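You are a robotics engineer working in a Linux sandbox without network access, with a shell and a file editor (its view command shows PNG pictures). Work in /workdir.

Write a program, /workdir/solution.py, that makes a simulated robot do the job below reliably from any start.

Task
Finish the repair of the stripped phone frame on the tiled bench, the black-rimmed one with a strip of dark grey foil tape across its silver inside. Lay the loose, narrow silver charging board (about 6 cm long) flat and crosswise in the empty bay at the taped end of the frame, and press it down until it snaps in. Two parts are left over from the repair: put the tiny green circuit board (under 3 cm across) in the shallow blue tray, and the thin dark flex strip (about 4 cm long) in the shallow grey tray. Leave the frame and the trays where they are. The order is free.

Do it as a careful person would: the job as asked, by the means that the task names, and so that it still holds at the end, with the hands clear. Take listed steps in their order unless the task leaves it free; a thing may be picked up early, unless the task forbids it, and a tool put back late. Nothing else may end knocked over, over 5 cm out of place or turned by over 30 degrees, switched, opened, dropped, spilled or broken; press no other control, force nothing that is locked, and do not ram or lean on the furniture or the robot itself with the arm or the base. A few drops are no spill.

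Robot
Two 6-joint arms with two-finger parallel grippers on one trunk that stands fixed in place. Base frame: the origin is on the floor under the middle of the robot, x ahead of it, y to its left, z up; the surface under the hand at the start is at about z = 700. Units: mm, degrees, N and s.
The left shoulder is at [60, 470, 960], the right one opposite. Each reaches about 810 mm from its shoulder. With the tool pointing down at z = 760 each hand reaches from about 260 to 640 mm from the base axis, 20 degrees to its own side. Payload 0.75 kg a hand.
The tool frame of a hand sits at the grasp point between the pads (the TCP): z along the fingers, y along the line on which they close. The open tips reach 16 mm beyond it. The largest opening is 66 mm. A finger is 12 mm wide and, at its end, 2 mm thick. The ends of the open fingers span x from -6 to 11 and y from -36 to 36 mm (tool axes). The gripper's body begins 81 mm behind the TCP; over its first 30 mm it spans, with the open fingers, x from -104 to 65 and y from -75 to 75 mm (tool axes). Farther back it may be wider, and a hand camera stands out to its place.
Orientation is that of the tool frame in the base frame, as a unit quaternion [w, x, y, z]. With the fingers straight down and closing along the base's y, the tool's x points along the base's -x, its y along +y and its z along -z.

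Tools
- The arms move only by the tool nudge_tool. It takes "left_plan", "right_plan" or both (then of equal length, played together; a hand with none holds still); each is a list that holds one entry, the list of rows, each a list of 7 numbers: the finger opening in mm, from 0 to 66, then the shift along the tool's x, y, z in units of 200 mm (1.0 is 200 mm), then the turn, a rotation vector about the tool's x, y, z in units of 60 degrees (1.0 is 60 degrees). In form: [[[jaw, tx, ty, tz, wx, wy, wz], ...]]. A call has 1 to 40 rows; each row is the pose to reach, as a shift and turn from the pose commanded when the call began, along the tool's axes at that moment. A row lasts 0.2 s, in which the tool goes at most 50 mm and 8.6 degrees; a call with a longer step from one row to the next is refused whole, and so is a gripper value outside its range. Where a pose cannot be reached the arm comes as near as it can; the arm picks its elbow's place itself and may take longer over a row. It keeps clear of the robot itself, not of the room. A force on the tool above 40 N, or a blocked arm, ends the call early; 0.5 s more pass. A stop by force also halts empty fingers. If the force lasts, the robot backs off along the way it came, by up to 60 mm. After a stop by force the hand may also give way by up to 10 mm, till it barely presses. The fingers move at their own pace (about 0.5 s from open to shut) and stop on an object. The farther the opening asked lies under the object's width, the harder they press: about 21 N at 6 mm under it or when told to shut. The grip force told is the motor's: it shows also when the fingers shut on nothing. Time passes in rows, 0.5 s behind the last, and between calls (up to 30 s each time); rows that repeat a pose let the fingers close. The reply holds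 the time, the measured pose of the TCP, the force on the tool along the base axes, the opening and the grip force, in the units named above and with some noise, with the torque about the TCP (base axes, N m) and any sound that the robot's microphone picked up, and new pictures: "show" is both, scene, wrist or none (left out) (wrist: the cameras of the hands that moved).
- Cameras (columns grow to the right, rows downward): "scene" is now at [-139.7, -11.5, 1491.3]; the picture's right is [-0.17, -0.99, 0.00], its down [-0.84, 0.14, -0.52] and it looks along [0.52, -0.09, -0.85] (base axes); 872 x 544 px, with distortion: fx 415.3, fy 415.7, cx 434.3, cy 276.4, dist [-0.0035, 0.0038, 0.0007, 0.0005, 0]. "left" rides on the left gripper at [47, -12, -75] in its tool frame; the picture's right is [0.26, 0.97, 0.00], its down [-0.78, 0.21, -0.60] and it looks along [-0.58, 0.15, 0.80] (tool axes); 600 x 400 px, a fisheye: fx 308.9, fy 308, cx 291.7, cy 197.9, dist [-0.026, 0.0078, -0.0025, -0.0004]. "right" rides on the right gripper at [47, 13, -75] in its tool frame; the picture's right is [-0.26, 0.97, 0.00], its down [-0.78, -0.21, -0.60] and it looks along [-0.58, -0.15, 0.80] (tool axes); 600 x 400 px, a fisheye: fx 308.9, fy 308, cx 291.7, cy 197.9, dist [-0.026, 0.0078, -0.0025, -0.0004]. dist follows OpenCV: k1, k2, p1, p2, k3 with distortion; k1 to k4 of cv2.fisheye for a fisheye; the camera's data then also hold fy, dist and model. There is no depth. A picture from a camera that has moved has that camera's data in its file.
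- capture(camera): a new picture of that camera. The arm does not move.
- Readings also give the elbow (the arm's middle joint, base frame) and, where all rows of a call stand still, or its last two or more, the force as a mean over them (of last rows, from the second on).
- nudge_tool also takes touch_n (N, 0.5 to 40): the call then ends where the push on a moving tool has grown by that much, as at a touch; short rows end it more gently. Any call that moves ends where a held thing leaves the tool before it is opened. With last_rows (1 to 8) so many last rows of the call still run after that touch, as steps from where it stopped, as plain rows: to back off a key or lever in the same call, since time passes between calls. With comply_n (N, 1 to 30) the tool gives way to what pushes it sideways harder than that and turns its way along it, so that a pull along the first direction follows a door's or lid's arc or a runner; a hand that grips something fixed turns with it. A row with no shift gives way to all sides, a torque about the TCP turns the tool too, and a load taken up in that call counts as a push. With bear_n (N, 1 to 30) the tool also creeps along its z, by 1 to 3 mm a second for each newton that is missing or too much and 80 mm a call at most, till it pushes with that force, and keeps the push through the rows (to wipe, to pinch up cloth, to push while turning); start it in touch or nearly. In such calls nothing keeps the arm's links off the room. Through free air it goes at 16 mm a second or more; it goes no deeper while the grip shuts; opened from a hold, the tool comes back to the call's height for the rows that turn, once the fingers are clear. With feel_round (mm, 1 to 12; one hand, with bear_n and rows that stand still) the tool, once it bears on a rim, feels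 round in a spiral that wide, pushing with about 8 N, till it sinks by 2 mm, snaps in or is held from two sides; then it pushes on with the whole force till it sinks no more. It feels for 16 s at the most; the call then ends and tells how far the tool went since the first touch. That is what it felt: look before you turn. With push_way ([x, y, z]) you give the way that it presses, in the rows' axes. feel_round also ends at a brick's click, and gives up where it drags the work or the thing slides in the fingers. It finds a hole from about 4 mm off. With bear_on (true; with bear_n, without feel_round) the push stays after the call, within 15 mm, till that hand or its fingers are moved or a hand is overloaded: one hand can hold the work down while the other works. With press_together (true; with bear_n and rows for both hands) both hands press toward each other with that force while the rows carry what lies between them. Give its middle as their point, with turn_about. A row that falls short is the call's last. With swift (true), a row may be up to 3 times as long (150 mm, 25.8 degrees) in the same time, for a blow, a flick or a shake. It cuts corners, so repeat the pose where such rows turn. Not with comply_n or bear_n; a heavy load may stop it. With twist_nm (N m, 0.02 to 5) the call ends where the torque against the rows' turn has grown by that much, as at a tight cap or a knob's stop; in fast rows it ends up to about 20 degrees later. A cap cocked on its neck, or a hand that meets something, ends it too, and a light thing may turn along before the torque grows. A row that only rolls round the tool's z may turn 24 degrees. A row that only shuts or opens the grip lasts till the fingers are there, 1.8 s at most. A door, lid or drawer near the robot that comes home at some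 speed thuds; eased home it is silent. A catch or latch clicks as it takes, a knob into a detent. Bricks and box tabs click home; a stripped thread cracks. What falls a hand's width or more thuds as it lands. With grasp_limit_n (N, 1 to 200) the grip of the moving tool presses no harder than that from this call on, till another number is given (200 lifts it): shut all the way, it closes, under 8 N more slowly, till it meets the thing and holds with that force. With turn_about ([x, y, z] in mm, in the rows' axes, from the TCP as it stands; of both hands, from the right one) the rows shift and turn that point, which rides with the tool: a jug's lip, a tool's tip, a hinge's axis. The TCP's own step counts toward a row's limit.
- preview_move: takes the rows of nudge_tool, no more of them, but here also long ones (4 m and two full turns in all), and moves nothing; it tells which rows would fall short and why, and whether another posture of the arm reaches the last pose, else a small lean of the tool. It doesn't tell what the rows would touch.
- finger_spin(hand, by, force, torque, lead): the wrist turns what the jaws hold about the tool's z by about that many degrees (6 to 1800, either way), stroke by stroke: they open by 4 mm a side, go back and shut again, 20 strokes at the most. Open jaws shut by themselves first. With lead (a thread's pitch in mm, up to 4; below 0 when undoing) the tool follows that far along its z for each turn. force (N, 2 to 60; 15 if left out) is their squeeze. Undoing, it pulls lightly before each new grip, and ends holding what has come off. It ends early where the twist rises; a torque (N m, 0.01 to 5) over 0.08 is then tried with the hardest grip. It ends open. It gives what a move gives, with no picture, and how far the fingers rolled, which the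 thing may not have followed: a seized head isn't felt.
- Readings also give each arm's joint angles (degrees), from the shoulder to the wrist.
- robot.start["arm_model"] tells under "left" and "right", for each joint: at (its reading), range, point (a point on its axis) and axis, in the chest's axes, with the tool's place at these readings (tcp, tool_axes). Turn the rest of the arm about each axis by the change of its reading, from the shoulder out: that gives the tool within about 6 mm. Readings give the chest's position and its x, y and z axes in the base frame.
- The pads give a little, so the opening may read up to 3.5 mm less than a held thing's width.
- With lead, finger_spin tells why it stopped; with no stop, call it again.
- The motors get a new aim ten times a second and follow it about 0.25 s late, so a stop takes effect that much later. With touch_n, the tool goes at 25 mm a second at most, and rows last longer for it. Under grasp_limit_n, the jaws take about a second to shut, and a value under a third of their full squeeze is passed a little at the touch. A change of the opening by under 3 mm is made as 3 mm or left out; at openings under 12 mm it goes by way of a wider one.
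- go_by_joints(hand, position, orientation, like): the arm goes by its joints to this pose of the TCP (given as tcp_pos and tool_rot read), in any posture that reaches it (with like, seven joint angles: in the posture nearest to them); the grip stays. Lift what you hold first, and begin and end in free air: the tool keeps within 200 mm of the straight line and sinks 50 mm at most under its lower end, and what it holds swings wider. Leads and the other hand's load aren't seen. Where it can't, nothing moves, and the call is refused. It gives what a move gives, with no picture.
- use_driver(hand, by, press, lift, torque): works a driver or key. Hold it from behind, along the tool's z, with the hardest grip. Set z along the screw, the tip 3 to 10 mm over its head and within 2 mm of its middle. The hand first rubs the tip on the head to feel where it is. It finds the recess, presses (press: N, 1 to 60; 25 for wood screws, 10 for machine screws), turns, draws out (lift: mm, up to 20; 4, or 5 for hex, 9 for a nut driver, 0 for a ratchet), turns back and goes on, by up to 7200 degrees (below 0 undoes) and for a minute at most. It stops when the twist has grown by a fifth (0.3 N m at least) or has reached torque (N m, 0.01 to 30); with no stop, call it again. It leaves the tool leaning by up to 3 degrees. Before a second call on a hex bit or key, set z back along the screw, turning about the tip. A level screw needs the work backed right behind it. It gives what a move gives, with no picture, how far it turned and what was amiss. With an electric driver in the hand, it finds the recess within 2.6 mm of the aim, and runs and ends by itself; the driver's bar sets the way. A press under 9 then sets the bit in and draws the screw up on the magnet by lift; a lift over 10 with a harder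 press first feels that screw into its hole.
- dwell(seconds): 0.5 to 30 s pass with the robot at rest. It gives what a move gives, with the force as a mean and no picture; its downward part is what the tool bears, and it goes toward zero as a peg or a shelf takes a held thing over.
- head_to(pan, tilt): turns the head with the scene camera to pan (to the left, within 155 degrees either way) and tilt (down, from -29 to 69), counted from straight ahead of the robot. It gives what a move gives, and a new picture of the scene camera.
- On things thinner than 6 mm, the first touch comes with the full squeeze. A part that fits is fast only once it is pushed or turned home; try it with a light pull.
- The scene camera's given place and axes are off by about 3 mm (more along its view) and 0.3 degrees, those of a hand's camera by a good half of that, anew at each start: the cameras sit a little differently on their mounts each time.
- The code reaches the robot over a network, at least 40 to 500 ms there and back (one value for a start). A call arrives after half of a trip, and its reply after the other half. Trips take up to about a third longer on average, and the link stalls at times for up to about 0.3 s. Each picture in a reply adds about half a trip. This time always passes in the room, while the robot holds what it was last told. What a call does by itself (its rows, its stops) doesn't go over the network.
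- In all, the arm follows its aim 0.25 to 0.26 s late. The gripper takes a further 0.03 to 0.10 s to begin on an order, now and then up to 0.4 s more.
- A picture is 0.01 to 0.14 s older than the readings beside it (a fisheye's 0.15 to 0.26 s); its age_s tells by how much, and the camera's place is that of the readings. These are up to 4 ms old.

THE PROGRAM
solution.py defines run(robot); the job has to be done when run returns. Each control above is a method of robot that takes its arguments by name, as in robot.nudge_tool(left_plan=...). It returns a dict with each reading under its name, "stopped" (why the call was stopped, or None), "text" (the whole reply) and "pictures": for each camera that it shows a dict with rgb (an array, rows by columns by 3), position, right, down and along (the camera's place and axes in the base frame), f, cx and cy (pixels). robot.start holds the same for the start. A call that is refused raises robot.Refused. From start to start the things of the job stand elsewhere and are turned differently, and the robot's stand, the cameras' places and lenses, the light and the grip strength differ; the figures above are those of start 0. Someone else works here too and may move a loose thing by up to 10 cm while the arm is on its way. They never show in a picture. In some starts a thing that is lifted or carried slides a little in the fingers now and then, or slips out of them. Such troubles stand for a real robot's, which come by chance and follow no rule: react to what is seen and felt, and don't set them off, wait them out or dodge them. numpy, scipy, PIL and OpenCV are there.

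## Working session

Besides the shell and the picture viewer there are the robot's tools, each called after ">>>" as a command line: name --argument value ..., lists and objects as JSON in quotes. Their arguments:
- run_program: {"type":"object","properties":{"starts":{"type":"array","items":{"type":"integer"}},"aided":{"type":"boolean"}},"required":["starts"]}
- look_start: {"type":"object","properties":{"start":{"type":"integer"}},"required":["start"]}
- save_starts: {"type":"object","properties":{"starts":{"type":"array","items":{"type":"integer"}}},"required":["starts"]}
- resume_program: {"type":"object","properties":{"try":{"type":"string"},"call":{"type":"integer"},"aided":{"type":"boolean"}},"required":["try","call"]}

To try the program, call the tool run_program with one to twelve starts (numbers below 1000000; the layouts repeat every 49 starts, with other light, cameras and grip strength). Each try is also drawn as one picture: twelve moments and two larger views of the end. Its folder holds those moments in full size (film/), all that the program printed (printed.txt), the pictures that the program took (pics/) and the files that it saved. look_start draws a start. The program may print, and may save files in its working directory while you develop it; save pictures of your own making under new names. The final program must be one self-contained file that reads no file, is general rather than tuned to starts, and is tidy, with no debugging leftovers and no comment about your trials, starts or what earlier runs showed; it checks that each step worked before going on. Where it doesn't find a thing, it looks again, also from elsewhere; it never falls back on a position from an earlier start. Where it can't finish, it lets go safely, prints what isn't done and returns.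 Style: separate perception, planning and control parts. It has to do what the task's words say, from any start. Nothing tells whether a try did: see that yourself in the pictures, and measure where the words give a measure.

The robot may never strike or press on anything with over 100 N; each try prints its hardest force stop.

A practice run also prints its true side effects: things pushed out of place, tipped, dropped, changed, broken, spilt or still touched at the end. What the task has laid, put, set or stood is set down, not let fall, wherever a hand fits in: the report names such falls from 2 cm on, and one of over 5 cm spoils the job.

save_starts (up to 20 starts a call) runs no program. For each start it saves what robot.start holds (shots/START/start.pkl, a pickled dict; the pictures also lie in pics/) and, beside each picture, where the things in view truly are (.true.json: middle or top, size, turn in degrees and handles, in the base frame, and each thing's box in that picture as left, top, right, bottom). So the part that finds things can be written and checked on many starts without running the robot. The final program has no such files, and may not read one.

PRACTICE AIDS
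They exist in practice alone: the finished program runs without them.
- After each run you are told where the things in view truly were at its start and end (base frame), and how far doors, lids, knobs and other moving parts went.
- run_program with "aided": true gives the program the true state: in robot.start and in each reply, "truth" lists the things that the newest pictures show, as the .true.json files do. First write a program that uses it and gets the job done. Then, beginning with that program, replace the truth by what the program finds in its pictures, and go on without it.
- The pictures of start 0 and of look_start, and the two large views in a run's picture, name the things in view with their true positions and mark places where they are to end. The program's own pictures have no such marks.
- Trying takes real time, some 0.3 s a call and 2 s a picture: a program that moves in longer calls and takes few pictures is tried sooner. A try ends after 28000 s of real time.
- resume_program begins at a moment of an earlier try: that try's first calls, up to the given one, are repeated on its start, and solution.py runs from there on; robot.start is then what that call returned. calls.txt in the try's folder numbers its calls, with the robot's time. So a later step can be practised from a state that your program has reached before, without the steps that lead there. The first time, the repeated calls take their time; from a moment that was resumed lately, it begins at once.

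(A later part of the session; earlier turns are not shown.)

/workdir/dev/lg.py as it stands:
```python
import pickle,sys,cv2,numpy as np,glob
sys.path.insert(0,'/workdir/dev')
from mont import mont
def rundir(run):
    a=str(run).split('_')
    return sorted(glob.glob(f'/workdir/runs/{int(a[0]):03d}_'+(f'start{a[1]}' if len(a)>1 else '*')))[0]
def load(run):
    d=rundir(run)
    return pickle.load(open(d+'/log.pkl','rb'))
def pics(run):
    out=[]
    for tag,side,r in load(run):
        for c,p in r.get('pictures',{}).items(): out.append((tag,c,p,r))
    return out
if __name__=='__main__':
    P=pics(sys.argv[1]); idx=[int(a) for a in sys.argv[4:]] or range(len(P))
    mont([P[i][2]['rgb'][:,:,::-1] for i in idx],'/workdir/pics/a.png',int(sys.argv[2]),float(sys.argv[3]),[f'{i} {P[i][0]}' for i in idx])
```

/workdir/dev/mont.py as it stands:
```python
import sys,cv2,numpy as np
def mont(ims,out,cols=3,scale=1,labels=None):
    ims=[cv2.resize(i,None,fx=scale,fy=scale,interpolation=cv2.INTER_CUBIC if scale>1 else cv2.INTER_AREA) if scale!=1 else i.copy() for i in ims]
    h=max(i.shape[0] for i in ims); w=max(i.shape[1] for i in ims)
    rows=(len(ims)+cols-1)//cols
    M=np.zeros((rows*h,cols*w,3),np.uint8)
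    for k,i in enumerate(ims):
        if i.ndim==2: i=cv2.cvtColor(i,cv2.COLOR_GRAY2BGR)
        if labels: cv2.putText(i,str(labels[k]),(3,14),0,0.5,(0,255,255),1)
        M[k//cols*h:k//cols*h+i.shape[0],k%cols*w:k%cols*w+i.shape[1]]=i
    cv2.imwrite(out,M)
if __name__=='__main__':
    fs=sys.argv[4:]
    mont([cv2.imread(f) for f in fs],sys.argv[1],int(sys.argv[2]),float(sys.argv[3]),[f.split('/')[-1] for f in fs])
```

```bash
cd /workdir; cat src/d_kin.py src/e_plan.py
```

```text
# ------------------------------------------------------------------ planning

class Trouble(Exception):
    """A step did not work out."""


class Lost(Trouble):
    """A thing is not where it was."""

    def __init__(self, shape):
        super().__init__(f"the {shape.name} is not where it was")
        self.shape = shape


class Chain:
    """Kinematics of one arm, from its six moving joints to the fingertips."""

    MOVING = [0, 1, 3, 4, 5, 6]
    WRIST = 200.0   # from the wrist to the fingertips

    def __init__(self, side, start):
        model = start["arm_model"][side]
        chest, frame = np.array(start["chest position"]), np.array(start["chest axes"]).T
        self.home = np.array(model["at"])[self.MOVING]
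        self.limits = np.array(model["range"])[self.MOVING]
        self.points = np.array(model["point"])[self.MOVING] @ frame.T + chest
        axes = np.array(model["axis"])[self.MOVING] @ frame.T
        self.axes = axes / np.linalg.norm(axes, axis=1, keepdims=True)
        self.rot = Rotation.from_matrix(frame @ np.array(model["tool_axes"]).T).as_matrix()
        self.tip = frame @ model["tcp"] + chest + self.rot @ TIP
        self.shoulder = self.points[1]

    def links(self, joints):
        """Each joint's axis and a point on it, the fingertips' place and the tool's rotation."""
        rot, shift, axes, points = np.eye(3), np.zeros(3), [], []
        for axis, point, angle in zip(self.axes, self.points, joints - self.home):
            axes.append(rot @ axis)
            points.append(rot @ point + shift)
            step = turn(axis * angle)
            shift, rot = shift + rot @ (point - step @ point), rot @ step
        return np.array(axes), np.array(points), rot @ self.tip + shift, rot @ self.rot

    def forward(self, joints):
        """The fingertips' place, the tool's rotation, and their slopes per degree of each joint."""
        axes, points, tip, rot = self.links(joints)
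        return tip, rot, np.vstack([np.radians(np.cross(axes, tip - points)).T, axes.T])

    def softness(self, joints):
        """How far each joint sags from its aim under the arm's weight, and how far it lags by friction."""
        axes, points, tip, _ = self.links(joints)
        wrist, hand = (np.cross(end - points, -UP / 1000) for end in (points[4], tip))
        wrist, hand = (axes * wrist).sum(1), (axes * hand).sum(1)
        sag = wrist * [0, 1.33, 1.25, 0, 0, 0] + hand * [0, 1.8, 0, 2.5, 0.9, 0]
        return sag, np.abs(wrist) * [0, 1.46, 0.47, 0, 0, 0] + [0.12, 0.45, 0.28, 0.10, 0.11, 0.15]

    def step(self, joints, miss, moving):
        """The change of the moving joints that best makes up a small miss of the pose."""
        slopes = self.forward(joints)[2] * np.isin(range(6), moving)
        weighted = slopes.T * [1.0, 1.0, 1.0, 0.4, 0.4, 0.7]
        return np.linalg.solve(weighted @ slopes + 0.2 * np.eye(6), weighted @ miss)

    def inverse(self, tip, rot, seed):
        """The joint angles next to seed that reach the pose, or None."""
        joints = np.array(seed, float)
        for _ in range(40):
            at, facing, slopes = self.forward(joints)
            miss = np.r_[tip - at, turn_vector(rot @ facing.T)]
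            if np.abs(miss).max() < 2e-3:
                return joints
            step = np.linalg.solve(slopes.T @ slopes + 1e-3 * np.eye(6), slopes.T @ miss)
            joints += step * min(1.0, 15 / np.abs(step).max())
        return None

    def posture(self, tip, rot):
        """The elbow-up joint angles for a pose with the fingers roughly down, or None."""
        at, facing, _ = self.forward(self.home)
        bearing = [np.degrees(np.arctan2(*(point - self.shoulder)[1::-1])) for point in (at, tip)]
        seed = np.array([self.home[0] + self.axes[0, 2] * wrap(bearing[1] - bearing[0]), 40, 90, 0, 50, 0])
        facing = self.forward(seed)[1]
        seed[5] = np.sign(self.axes[5] @ self.rot[:, 2]) * np.degrees(
            np.arctan2(rot[:, 0] @ facing[:, 1], rot[:, 0] @ facing[:, 0]))
        joints = self.inverse(tip, rot, seed)
        if joints is not None:
            joints[5] = wrap(joints[5])
        return joints

    def straight(self, joints, tip, rot, pace=16.0):
        """Joint angles along the fingertips' straight way to a pose, the given ones first."""
        goal = self.posture(tip, rot)
        if goal is None:
            raise Trouble("a pose is out of the arm's reach")
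        start, facing, _ = self.forward(joints)
        count = int(max(np.linalg.norm(tip - start) / pace, np.abs(goal - joints)[3:].max() / 5.0,
                        np.linalg.norm(turn_vector(rot @ facing.T)) / 5.0)) + 1
        way = [joints]
        for part in np.arange(1, count + 1) / count:
            blend = joints + part * (goal - joints)
            exact = self.inverse(start + part * (tip - start), self.forward(blend)[1], blend)
            way.append(blend if exact is None else exact)
        return np.array(way)

    def rows(self, joints, others):
        """How many rows it takes from one set of joint angles to another."""
        (tip, rot, _), (to_tip, to_rot, _) = self.forward(joints), self.forward(others)
        return 1 + int(max(np.linalg.norm(to_tip - tip) / 40, np.linalg.norm(turn_vector(to_rot @ rot.T)) / 7.5))

    def stretch(self, tip, rot):
        """The distance from the shoulder to the wrist."""
        return np.linalg.norm(tip - self.WRIST * rot[:, 2] - self.shoulder)

    def spare(self, tip, rot):
        """How many degrees the joint nearest to a limit has left in a pose; negative out of reach."""
        joints = self.posture(tip, rot)
        return -1.0 if joints is None else min((joints - self.limits[:, 0]).min(), (self.limits[:, 1] - joints).min())


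@dataclass(frozen=True)
class Grip:
    """A way to pinch a thing, in its own frame: where the fingers stand, the hand's heading,
    the width and the height of what lies between them, and by how much they open wider than that."""
    x: float
    y: float
    z: float
    yaw: float
    width: float
    depth: float
    cost: float = 0.0
    flip_cost: float = 0.0
    play: float = 9.0


@dataclass(frozen=True)
class Cage:
    """A loose grip that turns a thin part on the bench: the fingers' gap, and the degrees by which the part lags."""
    grip: Grip
    gap: float
    lag: float

    def mirrored(self):
        return Cage(replace(self.grip, y=-self.grip.y, yaw=-self.grip.yaw), self.gap, self.lag)


@dataclass(frozen=True)
class Overhang:
    """How a thin part lies to be taken over the bench's edge, with its own x pointing out.

    Its origin stays inside the edge by inside, give or take slack, and its heading, which repeats after period,
    is off by skew at most. The fingers pass the edge at margin. The cages turn it to the left and to the right.
    """
    inside: float
    slack: float
    period: float
    skew: float
    margin: float
    left: Cage
    right: Cage

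    def mirrored(self):
        return replace(self, left=self.right.mirrored(), right=self.left.mirrored())


GRIPS = {STRIP: [Grip(0.0, 0.0, 0.0, -0.5, 5.8, 1.3)],
         STRIP_BACK: [Grip(0.0, 0.0, 0.0, 0.5, 5.8, 1.3)],
         STRIP_ON_EDGE: [Grip(0.0, 0.0, 1.5, 0.0, 0.8, 4.0)],
         GREEN: [Grip(5.1, -1.3, 0.0, 0.0, 22.6, 1.2), Grip(-1.1, -1.5, 0.0, 90.0, 26.9, 1.2, 0.5)],
         GREEN_BACK: [Grip(5.1, 1.3, 0.0, 0.0, 22.6, 1.2), Grip(-1.1, 1.5, 0.0, 90.0, 26.9, 1.2, 0.5)],
         BOARD: [Grip(0.0, 4.0, 1.3, 90.0, 8.2, 2.7, flip_cost=20.0, play=6.5),   # flipped, the fingers hide the frame
                 Grip(0.0, 4.0, 1.3, 0.0, 7.0, 2.7, 10.0, play=6.5)]}
STRIP_CAGE = Cage(GRIPS[STRIP][0], 10.5, 18.5)
OVERHANGS = {STRIP: Overhang(9.0, 2.5, 180.0, 10.0, 1.5, STRIP_CAGE, STRIP_CAGE),
             GREEN: Overhang(5.2, 1.5, 360.0, 8.0, 0.8, Cage(Grip(3.5, -1.3, 0.0, 0.0, 22.6, 1.2), 25.5, 13.0),
                             Cage(Grip(-1.1, -4.0, 0.0, 90.0, 26.9, 1.2), 28.8, 15.0))}
OVERHANGS.update({STRIP_BACK: OVERHANGS[STRIP].mirrored(), GREEN_BACK: OVERHANGS[GREEN].mirrored()})
BOARD_ENDS = [[Grip(24.5 * end, 0.0, 1.25, 90.0, 0.0, 2.0, flip_cost=6.0), Grip(22.5 * end, 0.0, 1.25, 0.0, 0.0, 2.7, 2.0)]
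              for end in (-1, 1)]
BAY = (-62.5, -0.1, 1.5)   # the middle of the bay's floor, in the frame's own axes
BITE = 3.0                 # how far under the bench's top the fingers reach beside its edge
FINGER_TAPER = 19.0        # degrees by which a finger's narrow side slants
TRAY_FLOOR = 2.0
MAX_STRETCH = 588.0
RELAY_COST = 5.0           # of laying a part down on the way and taking it afresh
STAND_PLACE = Place(STAND, 0.0, 0.0, 0.0)


@dataclass(frozen=True)
class Hold:
    """Which arm takes a thing by which grip, how the hand is turned to it and how far it leans."""
    side: str
    grip: Grip
    flip: float
    lean: float

    @property
    def jaw(self):
        return self.grip.width + self.grip.play

    def pose(self, place):
        """The fingertips' place and the tool's rotation when the thing lies at place."""
        grip, yaw, lean = self.grip, place.yaw + self.grip.yaw + self.flip, np.radians(self.lean)
        ahead = np.sign(lean) * max(0.0, TIP_HALF * np.cos(lean) - grip.depth / max(2 * np.tan(abs(lean)), 1e-3))
        return place.point(grip.x, grip.y, grip.z + tip_drop(self.lean)) + ahead * heading(yaw), hand_rotation(yaw, self.lean)


@dataclass(frozen=True)
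class Shove:
    """One move of a thin part on the bench: turned by sweep between fingers gap apart, or dragged under shut ones."""
    hold: Hold
    goal: Place
    gap: float = 0.0
    sweep: float = 0.0


def hand_points(jaw):
    """Points on the outside of the hand, in the tool's axes from the fingertips; the last three are its camera's."""
    fingers = [(x, side * (jaw / 2 + out), -back) for side in (1, -1)
               for back, half, thick in ((0, 5, 2), (8, 7, 6), (16, 9, 10), (24, 12, 13), (50, 22, 23), (80, 34, 33))
               for x in (-half, half) for out in (0, thick)]
    body = [(x, y, -97) for x in (-32, 25) for y in (-75, -25, 25, 75)]
    body += [(x, y, -100) for x in (-110, -70) for y in (-40, 0, 40)] + [(63, y, -90) for y in (-30, 0, 30)]
    return np.array(fingers + body, float)


class World:
    """Where things were last seen, and the room that they leave."""

    def __init__(self):
        self.places, self.cans = {}, []
        self.edge = None   # the x of the bench's front edge
        self.tried = []    # the holds that were tried, each with the place of its thing

    def note(self, place):
        self.places[place.shape.thing] = place

    def is_free(self, place):
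        """Whether a thing can lie level at a place: a small one not on the frame, nor on a tray's wall."""
        if place.shape in LARGE:
            return True
        gaps = [self.places[tray].clearance(place.origin) for tray in TRAYS if tray in self.places]
        return self.frame_gap(place) > (1 if place.shape is BOARD else -4) and all(gap > 2 or gap < -8 and place.z > BENCH_Z for gap in gaps)

    def frame_gap(self, place):
        """How far a small thing lies from the frame; negative where it overlaps it."""
        corners = place.shape.corners() @ yawed(place.yaw).T + place.origin
        points = np.linspace(corners, np.roll(corners, 2, 0), 6)
        return self.places[FRAME].clearance(points).min() if FRAME in self.places else np.inf

    def others(self, *ignore):
        return [place for place in (*self.places.values(), *self.cans) if place.shape.thing not in ignore]

    def room(self, points, ignore=()):
        """The least distance from points to anything but the bench."""
        gaps = []
        for place in (STAND_PLACE, *self.others()):
            if place.shape.thing not in ignore:
                level = place.clearance(points)
                if place.shape in TRAYS:
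                    level = np.abs(level + 6) - 6
                gaps.append(np.maximum(level, points[:, 2] - place.z - place.shape.height))
        return float(np.min(gaps, initial=1000.0))

    def strain(self, chain, hold, place, ignore):
        """What speaks against a hold at a place: a stretched arm and little room; infinite if it cannot be."""
        tip, rot = hold.pose(place)
        stretch = max(chain.stretch(tip + lift * UP, rot) for lift in (0, 40))
        if stretch > MAX_STRETCH:
            return np.inf
        room = self.room(tip + hand_points(hold.jaw + 6) @ rot.T, ignore)
        return np.inf if room < -2 else (max(0, stretch - 535) / 22) ** 2 + (max(0, 15 - room) / 5) ** 2

    def distrust(self, hold, place):
        """What speaks against a hold because one like it has been tried on a thing that still lies there."""
        return sum(7.0 * np.exp(-abs(hold.lean - other.lean) / 25) for other, there in self.tried
                   if other == replace(hold, lean=other.lean) and is_near(place, there, 12, 12))

    def slides_free(self, start, end):
        """Whether a part can slide straight from one place to another without nearing anything."""
        way = np.linspace(start.origin, end.origin, 2 + int(distance(start, end) / 12))
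        points = way[:, None] + start.shape.corners()[::2] @ yawed(start.yaw).T
        gaps = [other.clearance(points).min(1) for other in self.others(start.shape.thing)]
        return all(gap.min() >= min(10.0, gap[0] - 0.5) for gap in gaps)

    def elbow_room(self, place):
        """How far a part could turn freely at a place, in mm beyond its own radius."""
        gaps = [other.clearance(place.origin) for other in self.others(place.shape.thing)]
        return min(gaps + [place.x - self.edge]) - place.shape.radius


def cheapest_first(options):
    """Those of the options (cost, ...) that are possible at all, sorted by cost."""
    return sorted((option for option in options if option[0] < np.inf), key=lambda option: option[0])


def plan_holds(world, chains, place, grips, ignore):
    """Every hold that the arms can take on a thing at place, as (cost, hold), the cheapest first."""
    options = []
    for side, grip, flip, lean in product(chains, grips, (0.0, 180.0), range(-40, 41, 5)):
        hold = Hold(side, grip, flip, lean)
        cost = grip.cost + grip.flip_cost * flip / 180 + (lean / 12) ** 2 + world.distrust(hold, place)
        cost += world.strain(chains[side], hold, place, ignore)
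        if cost < np.inf and (spare := chains[side].spare(*hold.pose(place))) > 6:
            options.append((cost + 20 / spare, hold))
    return cheapest_first(options)


def plan_transfer(world, chains, place, goals, ignore):
    """The best way to take a thing from place to one of the goals (cost, place), as (cost, hold, goal)."""
    best, ignore = (np.inf, None, None), (place.shape.thing, *ignore)
    for cost, hold in plan_holds(world, chains, place, GRIPS[place.shape], ignore):
        if cost < best[0]:
            more, goal = plan_goal(world, chains[hold.side], hold, place, goals, ignore)
            best = min(best, (cost + more, hold, goal), key=lambda option: option[0])
    return best


def plan_goal(world, chain, hold, place, goals, ignore):
    """The cheapest of the goals for a thing that is held so and comes from place, as (cost, goal)."""
    options = [(cost + world.strain(chain, hold, goal, ignore) + abs(wrap(goal.yaw - place.yaw)) / 180, goal) for cost, goal in goals]
    for cost, goal in cheapest_first(options):
        if (spare := chain.spare(*hold.pose(goal))) > 6:
            return cost + 20 / spare, goal
    return np.inf, None


def tray_goals(part, tray):
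    """Places for a part well inside a tray; the middle costs least."""
    return [(np.hypot(x / 50, y / 25) ** 2, Place(part, *tray.point(x, y)[:2], yaw, tray.z + TRAY_FLOOR))
            for x, y, yaw in product((-40, 0, 40), (-15, 0, 15), range(0, 360, 30))]


def relay_goals(world, chains, part, goals, ignore):
    """Free places amid the bench from which a part can be taken on to the cheapest of the goals."""
    holds = plan_holds(world, chains, cheapest_first(goals)[0][1], GRIPS[part], (part, *ignore))[:6]
    relays = []
    for x, y in product(world.edge + np.array([70, 110, 150, 190]), range(-200, 201, 40)):
        if world.elbow_room(Place(part, x, y, 0.0)) > 20:
            for place in (Place(part, x, y, yaw) for yaw in range(0, 360, 30)):
                relays += [(cost + world.strain(chains[hold.side], hold, place, (part,)), place, hold) for cost, hold in holds]
    return [(cost, place) for cost, place, hold in cheapest_first(relays)[:200] if chains[hold.side].spare(*hold.pose(place)) > 20]


def bay_place(frame):
    """Where the charging board belongs: crosswise in the bay, its socket toward the frame's end."""
    x, y, z = frame.point(*BAY)
    return Place(BOARD, x, y, frame.yaw + 90.0, z)


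def plan_press(world, chains, board, grips, miss):
    """The hold for pressing one end of the charging board, and the same hold on the bare bench next to it.

    miss(side, tip, rot) tells how far that hand is from a pose now.
    """
    options = []
    for cost, hold in plan_holds(world, chains, board, grips, (BOARD, FRAME)):
        way = miss(hold.side, *hold.pose(board))
        for x, y in ((np.sign(hold.grip.x) * 49.0, 0.0), (hold.grip.x, 26.0), (0.0, 26.0)):
            beside = replace(hold, grip=replace(hold.grip, x=x, y=y, z=BENCH_Z - board.z))
            options.append((cost + np.linalg.norm(way[:3]) / 50 + np.linalg.norm(way[3:]) / 10 + np.hypot(x - hold.grip.x, y) / 30
                            + world.strain(chains[hold.side], beside, board, (BOARD, FRAME)), hold, beside))
    if not cheapest_first(options):
        raise Trouble("neither hand reaches the end of the charging board")
    return cheapest_first(options)[0][1:]


def plan_travel(world, chain, joints, tip, rot, height, points, ignore):
    """The corners of a way to a pose, crossing at the lowest height from height on that leaves room for points."""
    start, facing, _ = chain.forward(joints)
    for level in BENCH_Z + np.array([rise for rise in (14, 22, 35, 50, 70, 100, 145, 200) if rise >= height]):
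        corners = [(np.r_[start[:2], max(start[2], level)], facing), (np.r_[tip[:2], max(tip[2], level)], rot)]
        begin = chain.posture(*corners[0])
        poses = map(chain.forward, chain.straight(joints if begin is None else begin, *corners[1]))
        if all(world.room(at + points @ turned.T, ignore) > 8 for at, turned, _ in poses):
            break
    return corners + [(tip, rot)]


def plan_view(world, chain, spot, heights):
    """A pose from which the hand's camera shows the bench around spot."""
    yaw = np.degrees(np.arctan2(*(spot - chain.shoulder)[1::-1]))
    views = product(enumerate((0.45, 0.9, 1.35, 1.8, 0.0, -0.45)), heights)
    for (_, back), height in sorted(views, key=lambda view: 35 * view[0][0] + view[1]):
        tip, rot = np.r_[spot[:2], BENCH_Z + height] - back * min(height, 90) * heading(yaw), hand_rotation(yaw)
        if chain.stretch(tip, rot) < 560 and world.room(tip + hand_points(66.0) @ rot.T) > 8 and chain.spare(tip, rot) > 6:
            return tip, rot
    return np.array([380.0, np.clip(spot[1], -260, 260), BENCH_Z + 200]), hand_rotation(0)


class EdgePlanner:
    """Plans, one step at a time, how a thin part is turned, slid over the bench's edge and taken there.

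    Such a part shoots out of fingers that pinch it on the bench. Beside the edge they reach under it.
    """

    def __init__(self, world, chains, side, tray):
        self.world, self.chains, self.side, self.tray = world, chains, side, tray
        self.lean = -12.0

    def choose_lean(self, read_pose):
        """Take the least lean that keeps the hand off the robot's stand, both truly and by its readings."""
        place, body = Place(STRIP, self.world.edge, 0.0, 180.0), hand_points(0.0)[-3:]
        for self.lean in np.arange(-12.0, -39.5, -1.0):
            pose = self.bite(place).pose(place)
            if all(STAND_PLACE.clearance(tip + body @ rot.T).min() > 0 for tip, rot in (pose, read_pose(*pose))):
                break

    @property
    def waiting_x(self):
        """Where a part waits while the hand looks at it and at the edge together."""
        return self.world.edge + 30.0 - self.lean / 2

    def is_near(self, place):
        return place.x < self.waiting_x + 15

    def view(self, place):
        """The pose from which the hand's camera shows the edge and a part near it."""
        x = self.world.edge + np.clip(place.x - self.world.edge, 12.0, 22.0)
        return np.array([x, place.y, BENCH_Z + 16]), hand_rotation(0.0, self.lean)

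    def fingertip(self, place, side, yaw, lean):
        """The hold in which shut fingertips, heading yaw, bear on a part a little inward of its middle."""
        return Hold(side, Grip(3.5 * heading(place.yaw)[0], 0.0, place.shape.height, -place.yaw, 0.0, 0.0), yaw, lean)

    def bite(self, place):
        """The hold on a part that juts over the edge."""
        grip, edge = GRIPS[place.shape][0], self.world.edge
        middle = place.point(0.0, grip.y)
        x = edge - BITE * np.tan(np.radians(FINGER_TAPER - self.lean)) - OVERHANGS[place.shape].margin
        y = middle[1] + (edge - 3.0 - middle[0]) * np.tan(np.radians(place.yaw + grip.yaw))
        return Hold(self.side, Grip(*place.local([x, y, BENCH_Z - BITE]), -place.yaw, grip.width, 0.0), 0.0, self.lean)

    def stations(self, place):
        """The places at which a part can wait to be slid over the edge, with their costs."""
        chain, part, options = self.chains[self.side], place.shape.thing, []
        tray = self.world.places[self.tray]
        for y in place.y + np.arange(-300, 301, 10):
            station, brink = (Place(place.shape, x, y, 180.0) for x in (self.waiting_x, self.world.edge + 5))
            way = np.linspace(station.origin, tray.origin, 20)
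            crossed = min([other.clearance(way).min() for other in self.world.others(part, self.tray)] + [30.0])
            cost = ((30 - crossed) / 30) ** 2 + distance(station, tray) / 300 + (max(0.0, abs(y) - 270) / 30) ** 2
            cost += sum(self.world.strain(chain, self.bite(brink), at, (part, STAND)) for at in (station, brink))
            if abs(y) < 330 and self.world.elbow_room(station) > 8:
                options.append((cost, replace(station, yaw=place.yaw)))
        return cheapest_first(options)

    def reachable(self, options):
        """The shove of the cheapest of the options (cost, shove, places) that keeps the joints off their limits, or None."""
        for _, shove, places in cheapest_first(options):
            if all(self.chains[shove.hold.side].spare(*shove.hold.pose(place)) > 8 for place in places):
                return shove
        return None

    def effort(self, hold, places):
        strains = (self.world.strain(self.chains[hold.side], hold, place, (place.shape.thing,)) for place in places)
        return max(strains) + 3.0 * (hold.side != self.side)

    def turning(self, place, angle):
        """How to turn a part between loose fingers, by as much of angle as one stroke allows; None if not here."""
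        if self.world.elbow_room(place) < 12:
            return None
        cage, options = OVERHANGS[place.shape].left if angle > 0 else OVERHANGS[place.shape].right, []
        for side, flip, stroke in product(self.chains, (0.0, 180.0), {np.clip(angle, -most, most) for most in (180.0, 90.0, 45.0)}):
            hold, sweep = Hold(side, cage.grip, flip, 0.0), stroke + np.sign(angle) * cage.lag
            tip, rot = hold.pose(place)
            pivot = tip - rot @ TIP
            *places, goal = (Place(place.shape, *(pivot + yawed(part) @ (place.origin - pivot))[:2], place.yaw + part)
                             for part in [*np.linspace(0.0, sweep, 2 + int(abs(sweep) / 10)), stroke])
            options.append((self.effort(hold, places) + abs(angle - stroke) / 10, Shove(hold, goal, cage.gap, sweep), places))
        return self.reachable(option for option in options if option[0] < 20)

    def dragging(self, place, goals):
        """How to drag a part to the best of the goals (cost, place), or to a corner on the way there."""
        def ways(start, ends):
            return cheapest_first((cost + distance(start, end) / 150, end) for cost, end in ends if self.world.slides_free(start, end))

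        ends = ways(place, goals)
        if not ends:
            corners = [replace(place, x=place.x + x, y=place.y + y) for x, y in product(range(-160, 161, 32), repeat=2)]
            onward = [(ways(corner, goals[:12]), corner) for corner in corners if self.world.elbow_room(corner) > 8]
            ends = ways(place, [(rest[0][0] if rest else 10 + corner.x / 50, corner) for rest, corner in onward])
        for _, end in ends[:6]:
            places = [Place(place.shape, *at[:2], place.yaw) for at in np.linspace(place.origin, end.origin, 5)]
            holds = [self.fingertip(place, *how) for how in product(self.chains, range(-180, 180, 30), (-12, -24, -33, 12, 24, 33))]
            step = self.reachable((self.effort(hold, places) + abs(hold.flip) / 60 + (hold.lean / 16) ** 2 + (hold.lean > 0),
                                   Shove(hold, end), places) for hold in holds)
            if step:
                return step
        raise Trouble(f"the {place.shape.name} cannot be slid clear")

    def turning_spots(self, place, angle):
        """Some places near a part at which it can be turned, with their costs."""
        spots = [replace(place, x=x, y=y) for x, y in product(max(305.0, self.world.edge + 55) + np.array([0, 30, 60]), range(-320, 321, 30))]
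        spots = cheapest_first((distance(place, spot) / 150 + max(0.0, 50 - self.world.elbow_room(spot)) / 20, spot)
                               for spot in spots if distance(place, spot) > 12 and self.world.elbow_room(spot) > 20)
        return [(cost, spot) for cost, spot in spots[:12] if self.turning(spot, angle)]

    def next_step(self, place, fussy):
        """The next shove, or None once the part is ready to be taken.

        While fussy, a part that can be turned where it lies is set squarer than it has to be.
        """
        overhang = OVERHANGS[place.shape]
        skew = wrap(180.0 - place.yaw, overhang.period)
        if abs(skew) > overhang.skew * (0.5 if fussy and not self.is_near(place) else 1.0):
            step = self.turning(place, skew)
            if step or abs(skew) > overhang.skew:
                return step or self.dragging(place, self.turning_spots(place, skew))
        stations = self.stations(place)
        if not stations:
            raise Trouble("there is no room at the bench's edge")
        if not (self.is_near(place) and any(abs(station.y - place.y) < 1 for cost, station in stations if cost < stations[0][0] + 3)):
            return self.dragging(place, stations)
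        excess = place.x - self.world.edge - overhang.inside
        if abs(excess) < overhang.slack:
            return None
        return Shove(self.fingertip(place, self.side, 0.0, self.lean), replace(place, x=place.x - excess + 8.0 * (excess > 15)))


def plan_side(chains, tray):
    """The arm that is nearer to a tray."""
    return min(chains, key=lambda side: np.linalg.norm(chains[side].shoulder - tray.origin))
```

```bash
cd /workdir; cat src/f_control.py; cat dev/dbg.py; ls runs/046_start25 runs/046_start25/pics | head -40
```

```text
# ------------------------------------------------------------------ control

BASE, SHOULDER, WRIST = 0, 1, (3, 4, 5)   # which of the moving joints


class Arm:
    """One arm, moved so that it ends where it is meant to in spite of its soft, sticky joints.

    Each joint only follows once its aim leads by LAG. A move adds that lead in the direction of
    travel and takes it away again at the end, so that the arm rests without creeping.
    """

    GIVE = np.array([0.28, 0.38, 0.24, 1.0, 0.5, 1.5])      # degrees per N m

    def __init__(self, robot, side):
        self.robot, self.side = robot, side
        self.chain, self.eye = Chain(side, robot.start), HandEye(side, robot.start)
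        self.jaw, self.snaps = 66.0, 0
        self.read(robot.start)
        self.aim = self.joints.copy()

    def read(self, reply):
        self.reply = reply
        tcp, self.read_rot = tool_reading(reply, self.side)
        self.read_tip = tcp + self.read_rot @ TIP
        told = np.array(reply[self.side + "_joint angles"])[Chain.MOVING]
        exact = self.chain.inverse(self.read_tip, self.read_rot, told)
        self.joints = told if exact is None else exact
        self.gap, self.squeeze = reply[self.side + "_finger_gap"], reply[self.side + "_finger_force"]
        heard = str(reply.get("heard"))
        self.snaps += heard.count("snap") - heard.count("pop")
        self.force = np.array(reply.get(self.side + "_mean force") or reply[self.side + "_force"], float)

    @property
    def tip(self):
        return self.eye.true_pose(self.read_tip, self.read_rot)[0]

    @property
    def rot(self):
        return self.eye.true_pose(self.read_tip, self.read_rot)[1]

    def engage(self):
        """Command the pose that the arm stands in, so that the aims from here on are known exactly."""
        self.aim = self.joints.copy()
        tip, rot, _ = self.chain.forward(self.aim)
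        x, y, z, w = Rotation.from_matrix(rot).as_quat().tolist()
        self.read(self.robot.go_by_joints(hand=self.side, position=(tip - rot @ TIP).tolist(), orientation=[w, x, y, z],
                                          like=list(self.reply[self.side + "_joint angles"])))

    def play(self, aims, show=False, **options):
        """Send one row for each set of joint aims, and more rows between those that lie far apart."""
        steps = zip([self.aim, *aims], aims)
        aims = [aim for old, new in steps for aim in np.linspace(old, new, 1 + self.chain.rows(old, new))[1:]]
        while aims:
            tip, rot, _ = self.chain.forward(self.aim)
            rows = []
            for aim in aims[:40]:
                to_tip, to_rot, _ = self.chain.forward(aim)
                shift, spin = rot.T @ (to_tip - to_rot @ TIP - tip + rot @ TIP), turn_vector(rot.T @ to_rot)
                if np.linalg.norm(spin) > 160:
                    break
                rows.append([float(self.jaw), *(shift / 200).tolist(), *(spin / 60).tolist()])
            self.aim, aims = aims[len(rows) - 1], aims[len(rows):]
            if show and not aims:
                options["show"] = "wrist"
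            self.read(self.robot.nudge_tool(**{self.side + "_plan": [rows]}, **options))
            stop = self.reply["stopped"]
            if stop:
                self.engage()
                raise Trouble(f"the {self.side} arm was stopped: {stop}")

    def route(self, tip, rot, pace):
        return self.chain.straight(self.joints, *self.eye.read_pose(tip, rot), pace)

    def leads(self, way):
        """The aims that take the joints along a way, the lead first."""
        steps = np.diff(way, axis=0)
        sense = np.clip(steps * len(steps) / 0.06, -1, 1)
        aims = []
        for joints, share in zip(way, [0.8 * sense[0], *sense]):
            sag, lag = self.chain.softness(joints)
            aims.append(joints - sag + share * lag)
        return aims

    def resting(self, joints):
        return joints - self.chain.softness(joints)[0]

    def move(self, tip, rot, pace=16.0):
        """Go straight to a pose, pace mm in each row, and rest there."""
        way = self.route(tip, rot, pace)
        aims = self.leads(way)
        self.play(aims + [aims[-1]] * 3 + [self.resting(way[-1])])
        trace("move", self.side, tip, "miss", self.tip - tip)

    def miss(self, tip, rot):
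        return np.r_[tip - self.tip, turn_vector(rot @ self.rot.T)]

    def is_at(self, tip, rot, within, height):
        """Whether the hand misses a pose by less than so many mm sideways and degrees, and less than height upward."""
        miss = np.abs(self.miss(tip, rot))
        return np.hypot(*miss[:2]) < within and miss[2] < height and (miss[3:] < within + np.array([0.8, 0.8, 0.2])).all()

    def leading(self, step, share=1.0):
        """The aims that make the joints take a small step."""
        sag, lag = self.chain.softness(self.joints + step)
        return self.joints + step - sag + share * lag * np.clip(step / 0.06, -1, 1)

    def settle(self, tip, rot, within, height):
        """Edge toward a nearby pose till the hand is there, making up for what each step falls short."""
        share, last, extra = np.full(6, 0.75), np.zeros(6), np.zeros(6)
        for attempt in range(8):
            if self.is_at(tip, rot, within, height):
                break
            step = self.chain.step(self.joints, self.miss(tip, rot), range(6))
            stuck, goal = np.abs(step) > 0.6 * np.abs(last), self.joints + step
            share, last = np.where(step * last > 0, np.minimum(share + 0.1 * stuck, 1.2), 0.75), step
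            self.play([self.leading(step, share) + extra] * 6 + [self.resting(goal) + extra / 2])
            extra = (0.6 * extra + 0.5 * (goal - self.joints)) * np.isin(range(6), (BASE, *WRIST))
        trace("settled", attempt, self.miss(tip, rot))

    def lower(self, tip, rot):
        """Let the hand down toward a pose in short steps, the wrist keeping it in line, till something bears it."""
        top, stalls = self.tip[2], 0
        for count in range(12):
            miss, height = self.miss(tip, rot), self.tip[2]
            if miss[2] > -0.5 or stalls == 2:
                break
            step = self.chain.step(self.joints, np.r_[miss[:2], max(miss[2], -1.4), miss[3:]], (SHOULDER, *WRIST))
            aim = self.leading(step, 0.85)
            if count:
                aim[SHOULDER] = self.aim[SHOULDER] + step[SHOULDER]
            self.play([aim] * 3)
            stalls = stalls + 1 if top - 1 > self.tip[2] > height - 0.3 else 0
            trace("lower", self.miss(tip, rot))

    def pushing(self, joints, force):
        """The aims with which the arm pushes straight down with so many N."""
        torques = np.degrees(self.chain.forward(joints)[2][:3].T @ (-force * UP)) / 1000
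        return self.resting(joints) + self.GIVE * torques

    def touch_down(self, tip, rot, pace=2.0):
        """Go slowly to a pose just under a surface, and lean on it lightly."""
        way = self.route(tip, rot, pace)
        aims = self.leads(way)
        self.play(aims + [aims[-1]] * 2 + [self.pushing(way[-1], 2.5)] * 3)

    def slide(self, tip, rot, force):
        """Move over the surface under the fingertips while bearing on it, and creep on till friction lets them arrive."""
        goal, ahead = np.r_[tip[:2], self.tip[2] - 1.5], tip[:2] - self.tip[:2]
        way = self.route(goal, rot, 3.0)
        sense = np.clip((way[-1] - way[0]) / 0.2, -1, 1)
        aims = [self.pushing(joints, force) + sense * self.chain.softness(joints)[1] for joints in way]
        self.play([self.pushing(self.joints, force)] * 2 + aims + [aims[-1]] * 2)
        for _ in range(10):
            miss = tip[:2] - self.tip[:2]
            trace("creep", miss, self.tip[2])
            if np.linalg.norm(ahead) < 1.5 or miss @ ahead < 0.5 * np.linalg.norm(ahead):
                break
            step = np.r_[miss * min(0.85, 6.0 / np.linalg.norm(miss)), np.zeros(4)]
            self.play([self.aim + np.linalg.solve(self.chain.forward(self.joints)[2], step)] * 3)
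        self.play([self.pushing(self.joints, force / 2)] * 2)

    def twist(self, angle):
        """Turn the upright hand with its last joint alone, while the fingertips bear lightly on the bench."""
        roll = np.eye(6)[5] * np.sign(self.chain.links(self.joints)[0][5] @ UP)
        aim = self.pushing(self.joints, 2.5)
        self.play([aim + roll * part for part in np.linspace(0.0, angle, 2 + int(abs(angle) / 5))] + [aim + roll * angle])

    def press(self, limit):
        """Push straight down on what the fingertips touch, ever harder till it snaps or limit is read, and ease off."""
        joints, snaps, force = self.joints, self.snaps, 3.0
        while self.snaps <= snaps and self.force[2] < limit - 2 and force < limit + 8:
            more = min(7.0, 0.8 * (limit - self.force[2]))
            self.play([self.pushing(joints, force + more * share) for share in (0.35, 0.7, 1.0, 1.0, 1.0)])
            force += more
            trace("press", force, self.force, self.tip[2], tr(self))
        self.play([self.pushing(self.joints, part) for part in [*np.arange(force - 6, 3.0, -6.0), 2.5, 2.5]])

    def grip(self, jaw):
        self.jaw = jaw
        self.play([self.aim] * 4)

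    def pinch(self, width, squeeze):
        """Close on a low thing in two stages, bearing down so that the fingertips stay at its foot."""
        for jaw in (width + 3.3, max(0.0, width - squeeze)):
            self.play([self.pushing(self.joints, 7.0)] * 3)
            trace("pinch", self.tip[2])
            self.grip(jaw)
        self.play([self.pushing(self.joints, 2.5)] * 2)

    def rise(self, height, pace=4.0):
        self.move(self.tip + height * UP, self.rot, pace)

    def look(self):
        self.play([self.aim], show=True)
        return self.eye.picture(self.reply)


import pickle as _pk
np.set_printoptions(precision=2, suppress=True, linewidth=200)
LOG=[]
def trace(*a):
    a=[round(float(x),2) if isinstance(x,(float,np.floating)) else (f'{x.shape.name}({x.x:.1f},{x.y:.1f},{x.yaw:.1f})' if isinstance(x,Place) else x) for x in a]
    print(f'[{len(LOG)}]',*a,file=open('say.txt','a'))
def truth(r,name):
    for t in r.get('truth',[]):
        if t['name']==name: return t
class Spy:
    def __init__(s,robot): s._r=robot; s.start=robot.start; s.Refused=robot.Refused; LOG.append(('start',None,robot.start))
    def __getattr__(s,n):
        f=getattr(s._r,n)
        def g(**kw):
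            r=f(**kw); LOG.append((n,kw,r))
            if r.get('stopped'): trace('STOPPED',r['stopped'])
            extra=[l for l in r.get('text','').split('\n') if 'sound' in l or 'click' in l or 'heard' in l]
            if extra: trace('SOUND',extra)
            return r
        return g
def dump(): _pk.dump(LOG,open('log.pkl','wb'))
def tr(A):
    t=truth(A.reply,'charging board'); f=truth(A.reply,'stripped phone frame')
    c=[(x['name'][:4],x['now']) for x in A.reply.get('truth',[]) if 'catch' in x['name']]
    if not(t and f): return c
    d=(np.array(t['centre'])-f['centre'])@yawed(f['yaw'])
    return f"T {d[0]+62.5:.1f} {d[1]:.1f} z{t['foot_top_z']} yaw{wrap(t['yaw']-f['yaw'],180)} tilt{t['tilt']} {c}"
TNAME={STRIP:'black flex strip',GREEN:'small circuit board',BOARD:'charging board',FRAME:'stripped phone frame',BLUE_TRAY:'blue board tray',GREY_TRAY:'grey scrap tray'}
YO={STRIP:-22,GREEN:-6,BOARD:90}
def tinfo(A,shape):
    t=truth(A.reply,TNAME[shape.thing])
    return '' if not t else f"T({t['centre'][0]},{t['centre'][1]},{t['centre'][2]},y{wrap(t['yaw']+YO.get(shape.thing,0)):.0f},t{t['tilt']})"
def terr(A,p):
    t=truth(A.reply,TNAME[p.shape.thing])
    if not t: return ''
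    return f"err({p.x-t['centre'][0]:.1f},{p.y-t['centre'][1]:.1f},{wrap(p.yaw-t['yaw']-YO.get(p.shape.thing,0)):.0f})"+('' if p.shape is p.shape.thing else ' VARIANT')
runs/046_start25:
calls.txt
film
film.png
log.pkl
pics
printed.txt
say.txt
solution.py

runs/046_start25/pics:
000_left.json
000_left.png
000_right.json
000_right.png
000_scene.json
000_scene.png
006_scene.json
006_scene.png
007_scene.json
007_scene.png
011_left.json
011_left.png
014_left.json
014_left.png
016_left.json
016_left.png
026_left.json
026_left.png
040_left.json
040_left.png
043_left.json
043_left.png
046_left.json
046_left.png
049_left.json
049_left.png
066_left.json
066_left.png
069_left.json
```

```bash
cd /workdir; grep -n "track\|edge likeness" runs/046_start25/say.txt | head -24 | cut -c1-200; cat dev/S.py; cd dev; cat > v1.py <<'E'
import pickle,sys,numpy as np,cv2
L=pickle.load(open(sys.argv[1]+'/log.pkl','rb'))
ims=[]
for i in map(int,sys.argv[2:]):
    r=L[i-1][2]
    for k,p in r.get('pictures',{}).items():
        im=cv2.resize(np.asarray(p['rgb']),(600,400)).copy(); cv2.putText(im,str(i),(5,20),0,0.7,(255,0,0),2); ims.append(im)
while len(ims)%3: ims.append(np.zeros_like(ims[0]))
cv2.imwrite('/tmp/v.png',np.vstack([np.hstack(ims[i:i+3]) for i in range(0,len(ims),3)])[...,::-1])
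E
python3 v1.py ../runs/046_start25 32 34 36 56 58 62
```

```text
36:[22] track (array([ 0.15,  0.19,  0.38,  0.33, -0.12,  0.33]), np.float64(0.7874015748031497), np.float64(0.82))
52:[32] edge likeness [(0.43, 491, 114, 0), (0.43, 485, 114, 2), (0.42, 481, 114, 180), (0.41, 484, 114, -178)]
53:[32] track (array([-1.66, -0.34,  1.89, 12.45,  0.38,  0.86]), np.float64(1.0), np.float64(0.33070866141732286))
60:[34] edge likeness [(0.45, 480, 132, 0), (0.41, 515, 76, 90), (0.4, 491, 115, 0), (0.39, 482, 131, 2)]
61:[34] track (array([-0.29, -0.47, -0.66,  0.35,  1.71, -0.49]), np.float64(1.0), np.float64(0.5511811023622047))
70:[36] edge likeness [(0.48, 478, 114, 180), (0.47, 484, 114, 2), (0.47, 486, 114, 0), (0.47, 480, 114, -178)]
71:[36] track (array([-0.56, -0.23,  1.98,  1.17, -1.75,  1.  ]), np.float64(1.0), np.float64(0.5511811023622047))
124:[54] edge likeness [(0.43, 481, 133, 2), (0.39, 485, 110, 4), (0.39, 484, 110, 2), (0.39, 484, 110, 2)]
125:[54] track (array([-0.17,  0.53, -0.14, -0.57, -2.29,  0.97]), np.float64(1.0), np.float64(0.5826771653543307))
134:[56] edge likeness [(0.45, 481, 114, -178), (0.45, 479, 114, 180), (0.45, 487, 114, 2), (0.45, 491, 114, 0)]
135:[56] track (array([ 1.51, -0.77, -2.79,  0.32, -1.43,  0.12]), np.float64(1.0), np.float64(0.5984251968503937))
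143:[58] edge likeness [(0.42, 495, 106, 0), (0.41, 494, 106, 2), (0.4, 495, 106, 0), (0.4, 482, 132, 4)]
144:[58] track (array([ 0.21, -0.01, -0.31, -0.25,  6.79,  0.18]), np.float64(1.0), np.float64(0.4330708661417323))
154:[60] edge likeness [(0.43, 483, 116, -178), (0.42, 481, 116, 180), (0.41, 489, 117, 2), (0.4, 483, 116, -178)]
155:[60] track (array([ 1.85, -0.72,  0.99,  5.17, -3.08,  0.42]), np.float64(1.0), np.float64(0.3700787401574803))
164:[62] edge likeness [(0.4, 482, 133, 2), (0.39, 481, 133, 0), (0.39, 484, 110, 2), (0.38, 517, 77, 90)]
165:[62] track (array([ 0.09,  0.09, -0.41, -5.72, -4.44,  2.75]), np.float64(1.0), np.float64(0.5984251968503937))
174:[64] edge likeness [(0.49, 481, 131, 4), (0.47, 479, 131, 0), (0.45, 479, 114, 180), (0.45, 487, 114, 2)]
175:[64] track (array([-0.63, -0.08, -0.21, -3.8 ,  3.97, -0.47]), np.float64(1.0), np.float64(0.5354330708661418))
183:[67] edge likeness [(0.4, 516, 28, 90), (0.36, 513, 94, 88), (0.36, 459, 50, -90), (0.36, 460, 51, -94)]
184:[67] track (array([ 0.81, -0.21, -0.68, -7.72, -1.49,  2.5 ]), np.float64(1.0), np.float64(0.5196850393700787))
193:[71] edge likeness [(0.4, 508, 29, 88), (0.39, 480, -8, 0), (0.38, 508, 30, 86), (0.38, 480, -8, -2)]
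194:[71] track (array([ 1.06, -1.37,  1.05, -1.21, -1.96, -1.12]), np.float64(1.0), np.float64(0.4330708661417323))
262:[100] edge likeness [(0.4, 508, 30, 88), (0.39, 482, -8, -2), (0.38, 507, 28, 86), (0.36, 482, -9, -6)]
# offline access to the sources
import sys,glob,pickle
sys.path.insert(0,'/workdir/dev')
import types
_m=types.ModuleType('sol'); sys.modules['sol']=_m
_src=''.join(open(f).read() for f in sorted(glob.glob('/workdir/src/[a-z]_*.py')))
exec(compile(_src,'/workdir/dev/_all.py','exec'),_m.__dict__); open('/workdir/dev/_all.py','w').write(_src)
_m.trace=lambda *a:None
from sol import *
from lg import load,rundir,pics
from mont import mont
np.set_printoptions(precision=2,suppress=True,linewidth=220)
def truth(r,name):
    for t in r.get('truth',[]):
        if t['name']==name: return t
def draw(pic,place,col=(0,0,255),im=None,s=1):
    if im is None: im=cv2.resize(pic.rgb[:,:,::-1],None,fx=s,fy=s,interpolation=cv2.INTER_CUBIC)
    pts,_=place.shape.edges(place.local(pic.eye))
    px=pic.pixels(pts@yawed(place.yaw).T+place.origin)
    for p,ok in zip(px,pic.shows(px)):
        cv2.circle(im,tuple((((p+0.5)*s-0.5)*16).astype(int)),12,col if ok else (128,128,128),-1,cv2.LINE_AA,4)
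    return im
import json
TN={'black flex strip':STRIP,'small circuit board':GREEN,'charging board':BOARD,'stripped phone frame':FRAME,'blue board tray':BLUE_TRAY,'grey scrap tray':GREY_TRAY}
YOFF={'black flex strip':-22,'small circuit board':-6,'charging board':90}
def shot(s):
    T={}
    for f in glob.glob(f'/workdir/shots/{s}/pics/*.true.json'):
        d=json.load(open(f)); d=d if isinstance(d,list) else d.get('things',d)
        for t in d: T[t['name']]=t
    return pickle.load(open(f'/workdir/shots/{s}/start.pkl','rb')),T
```

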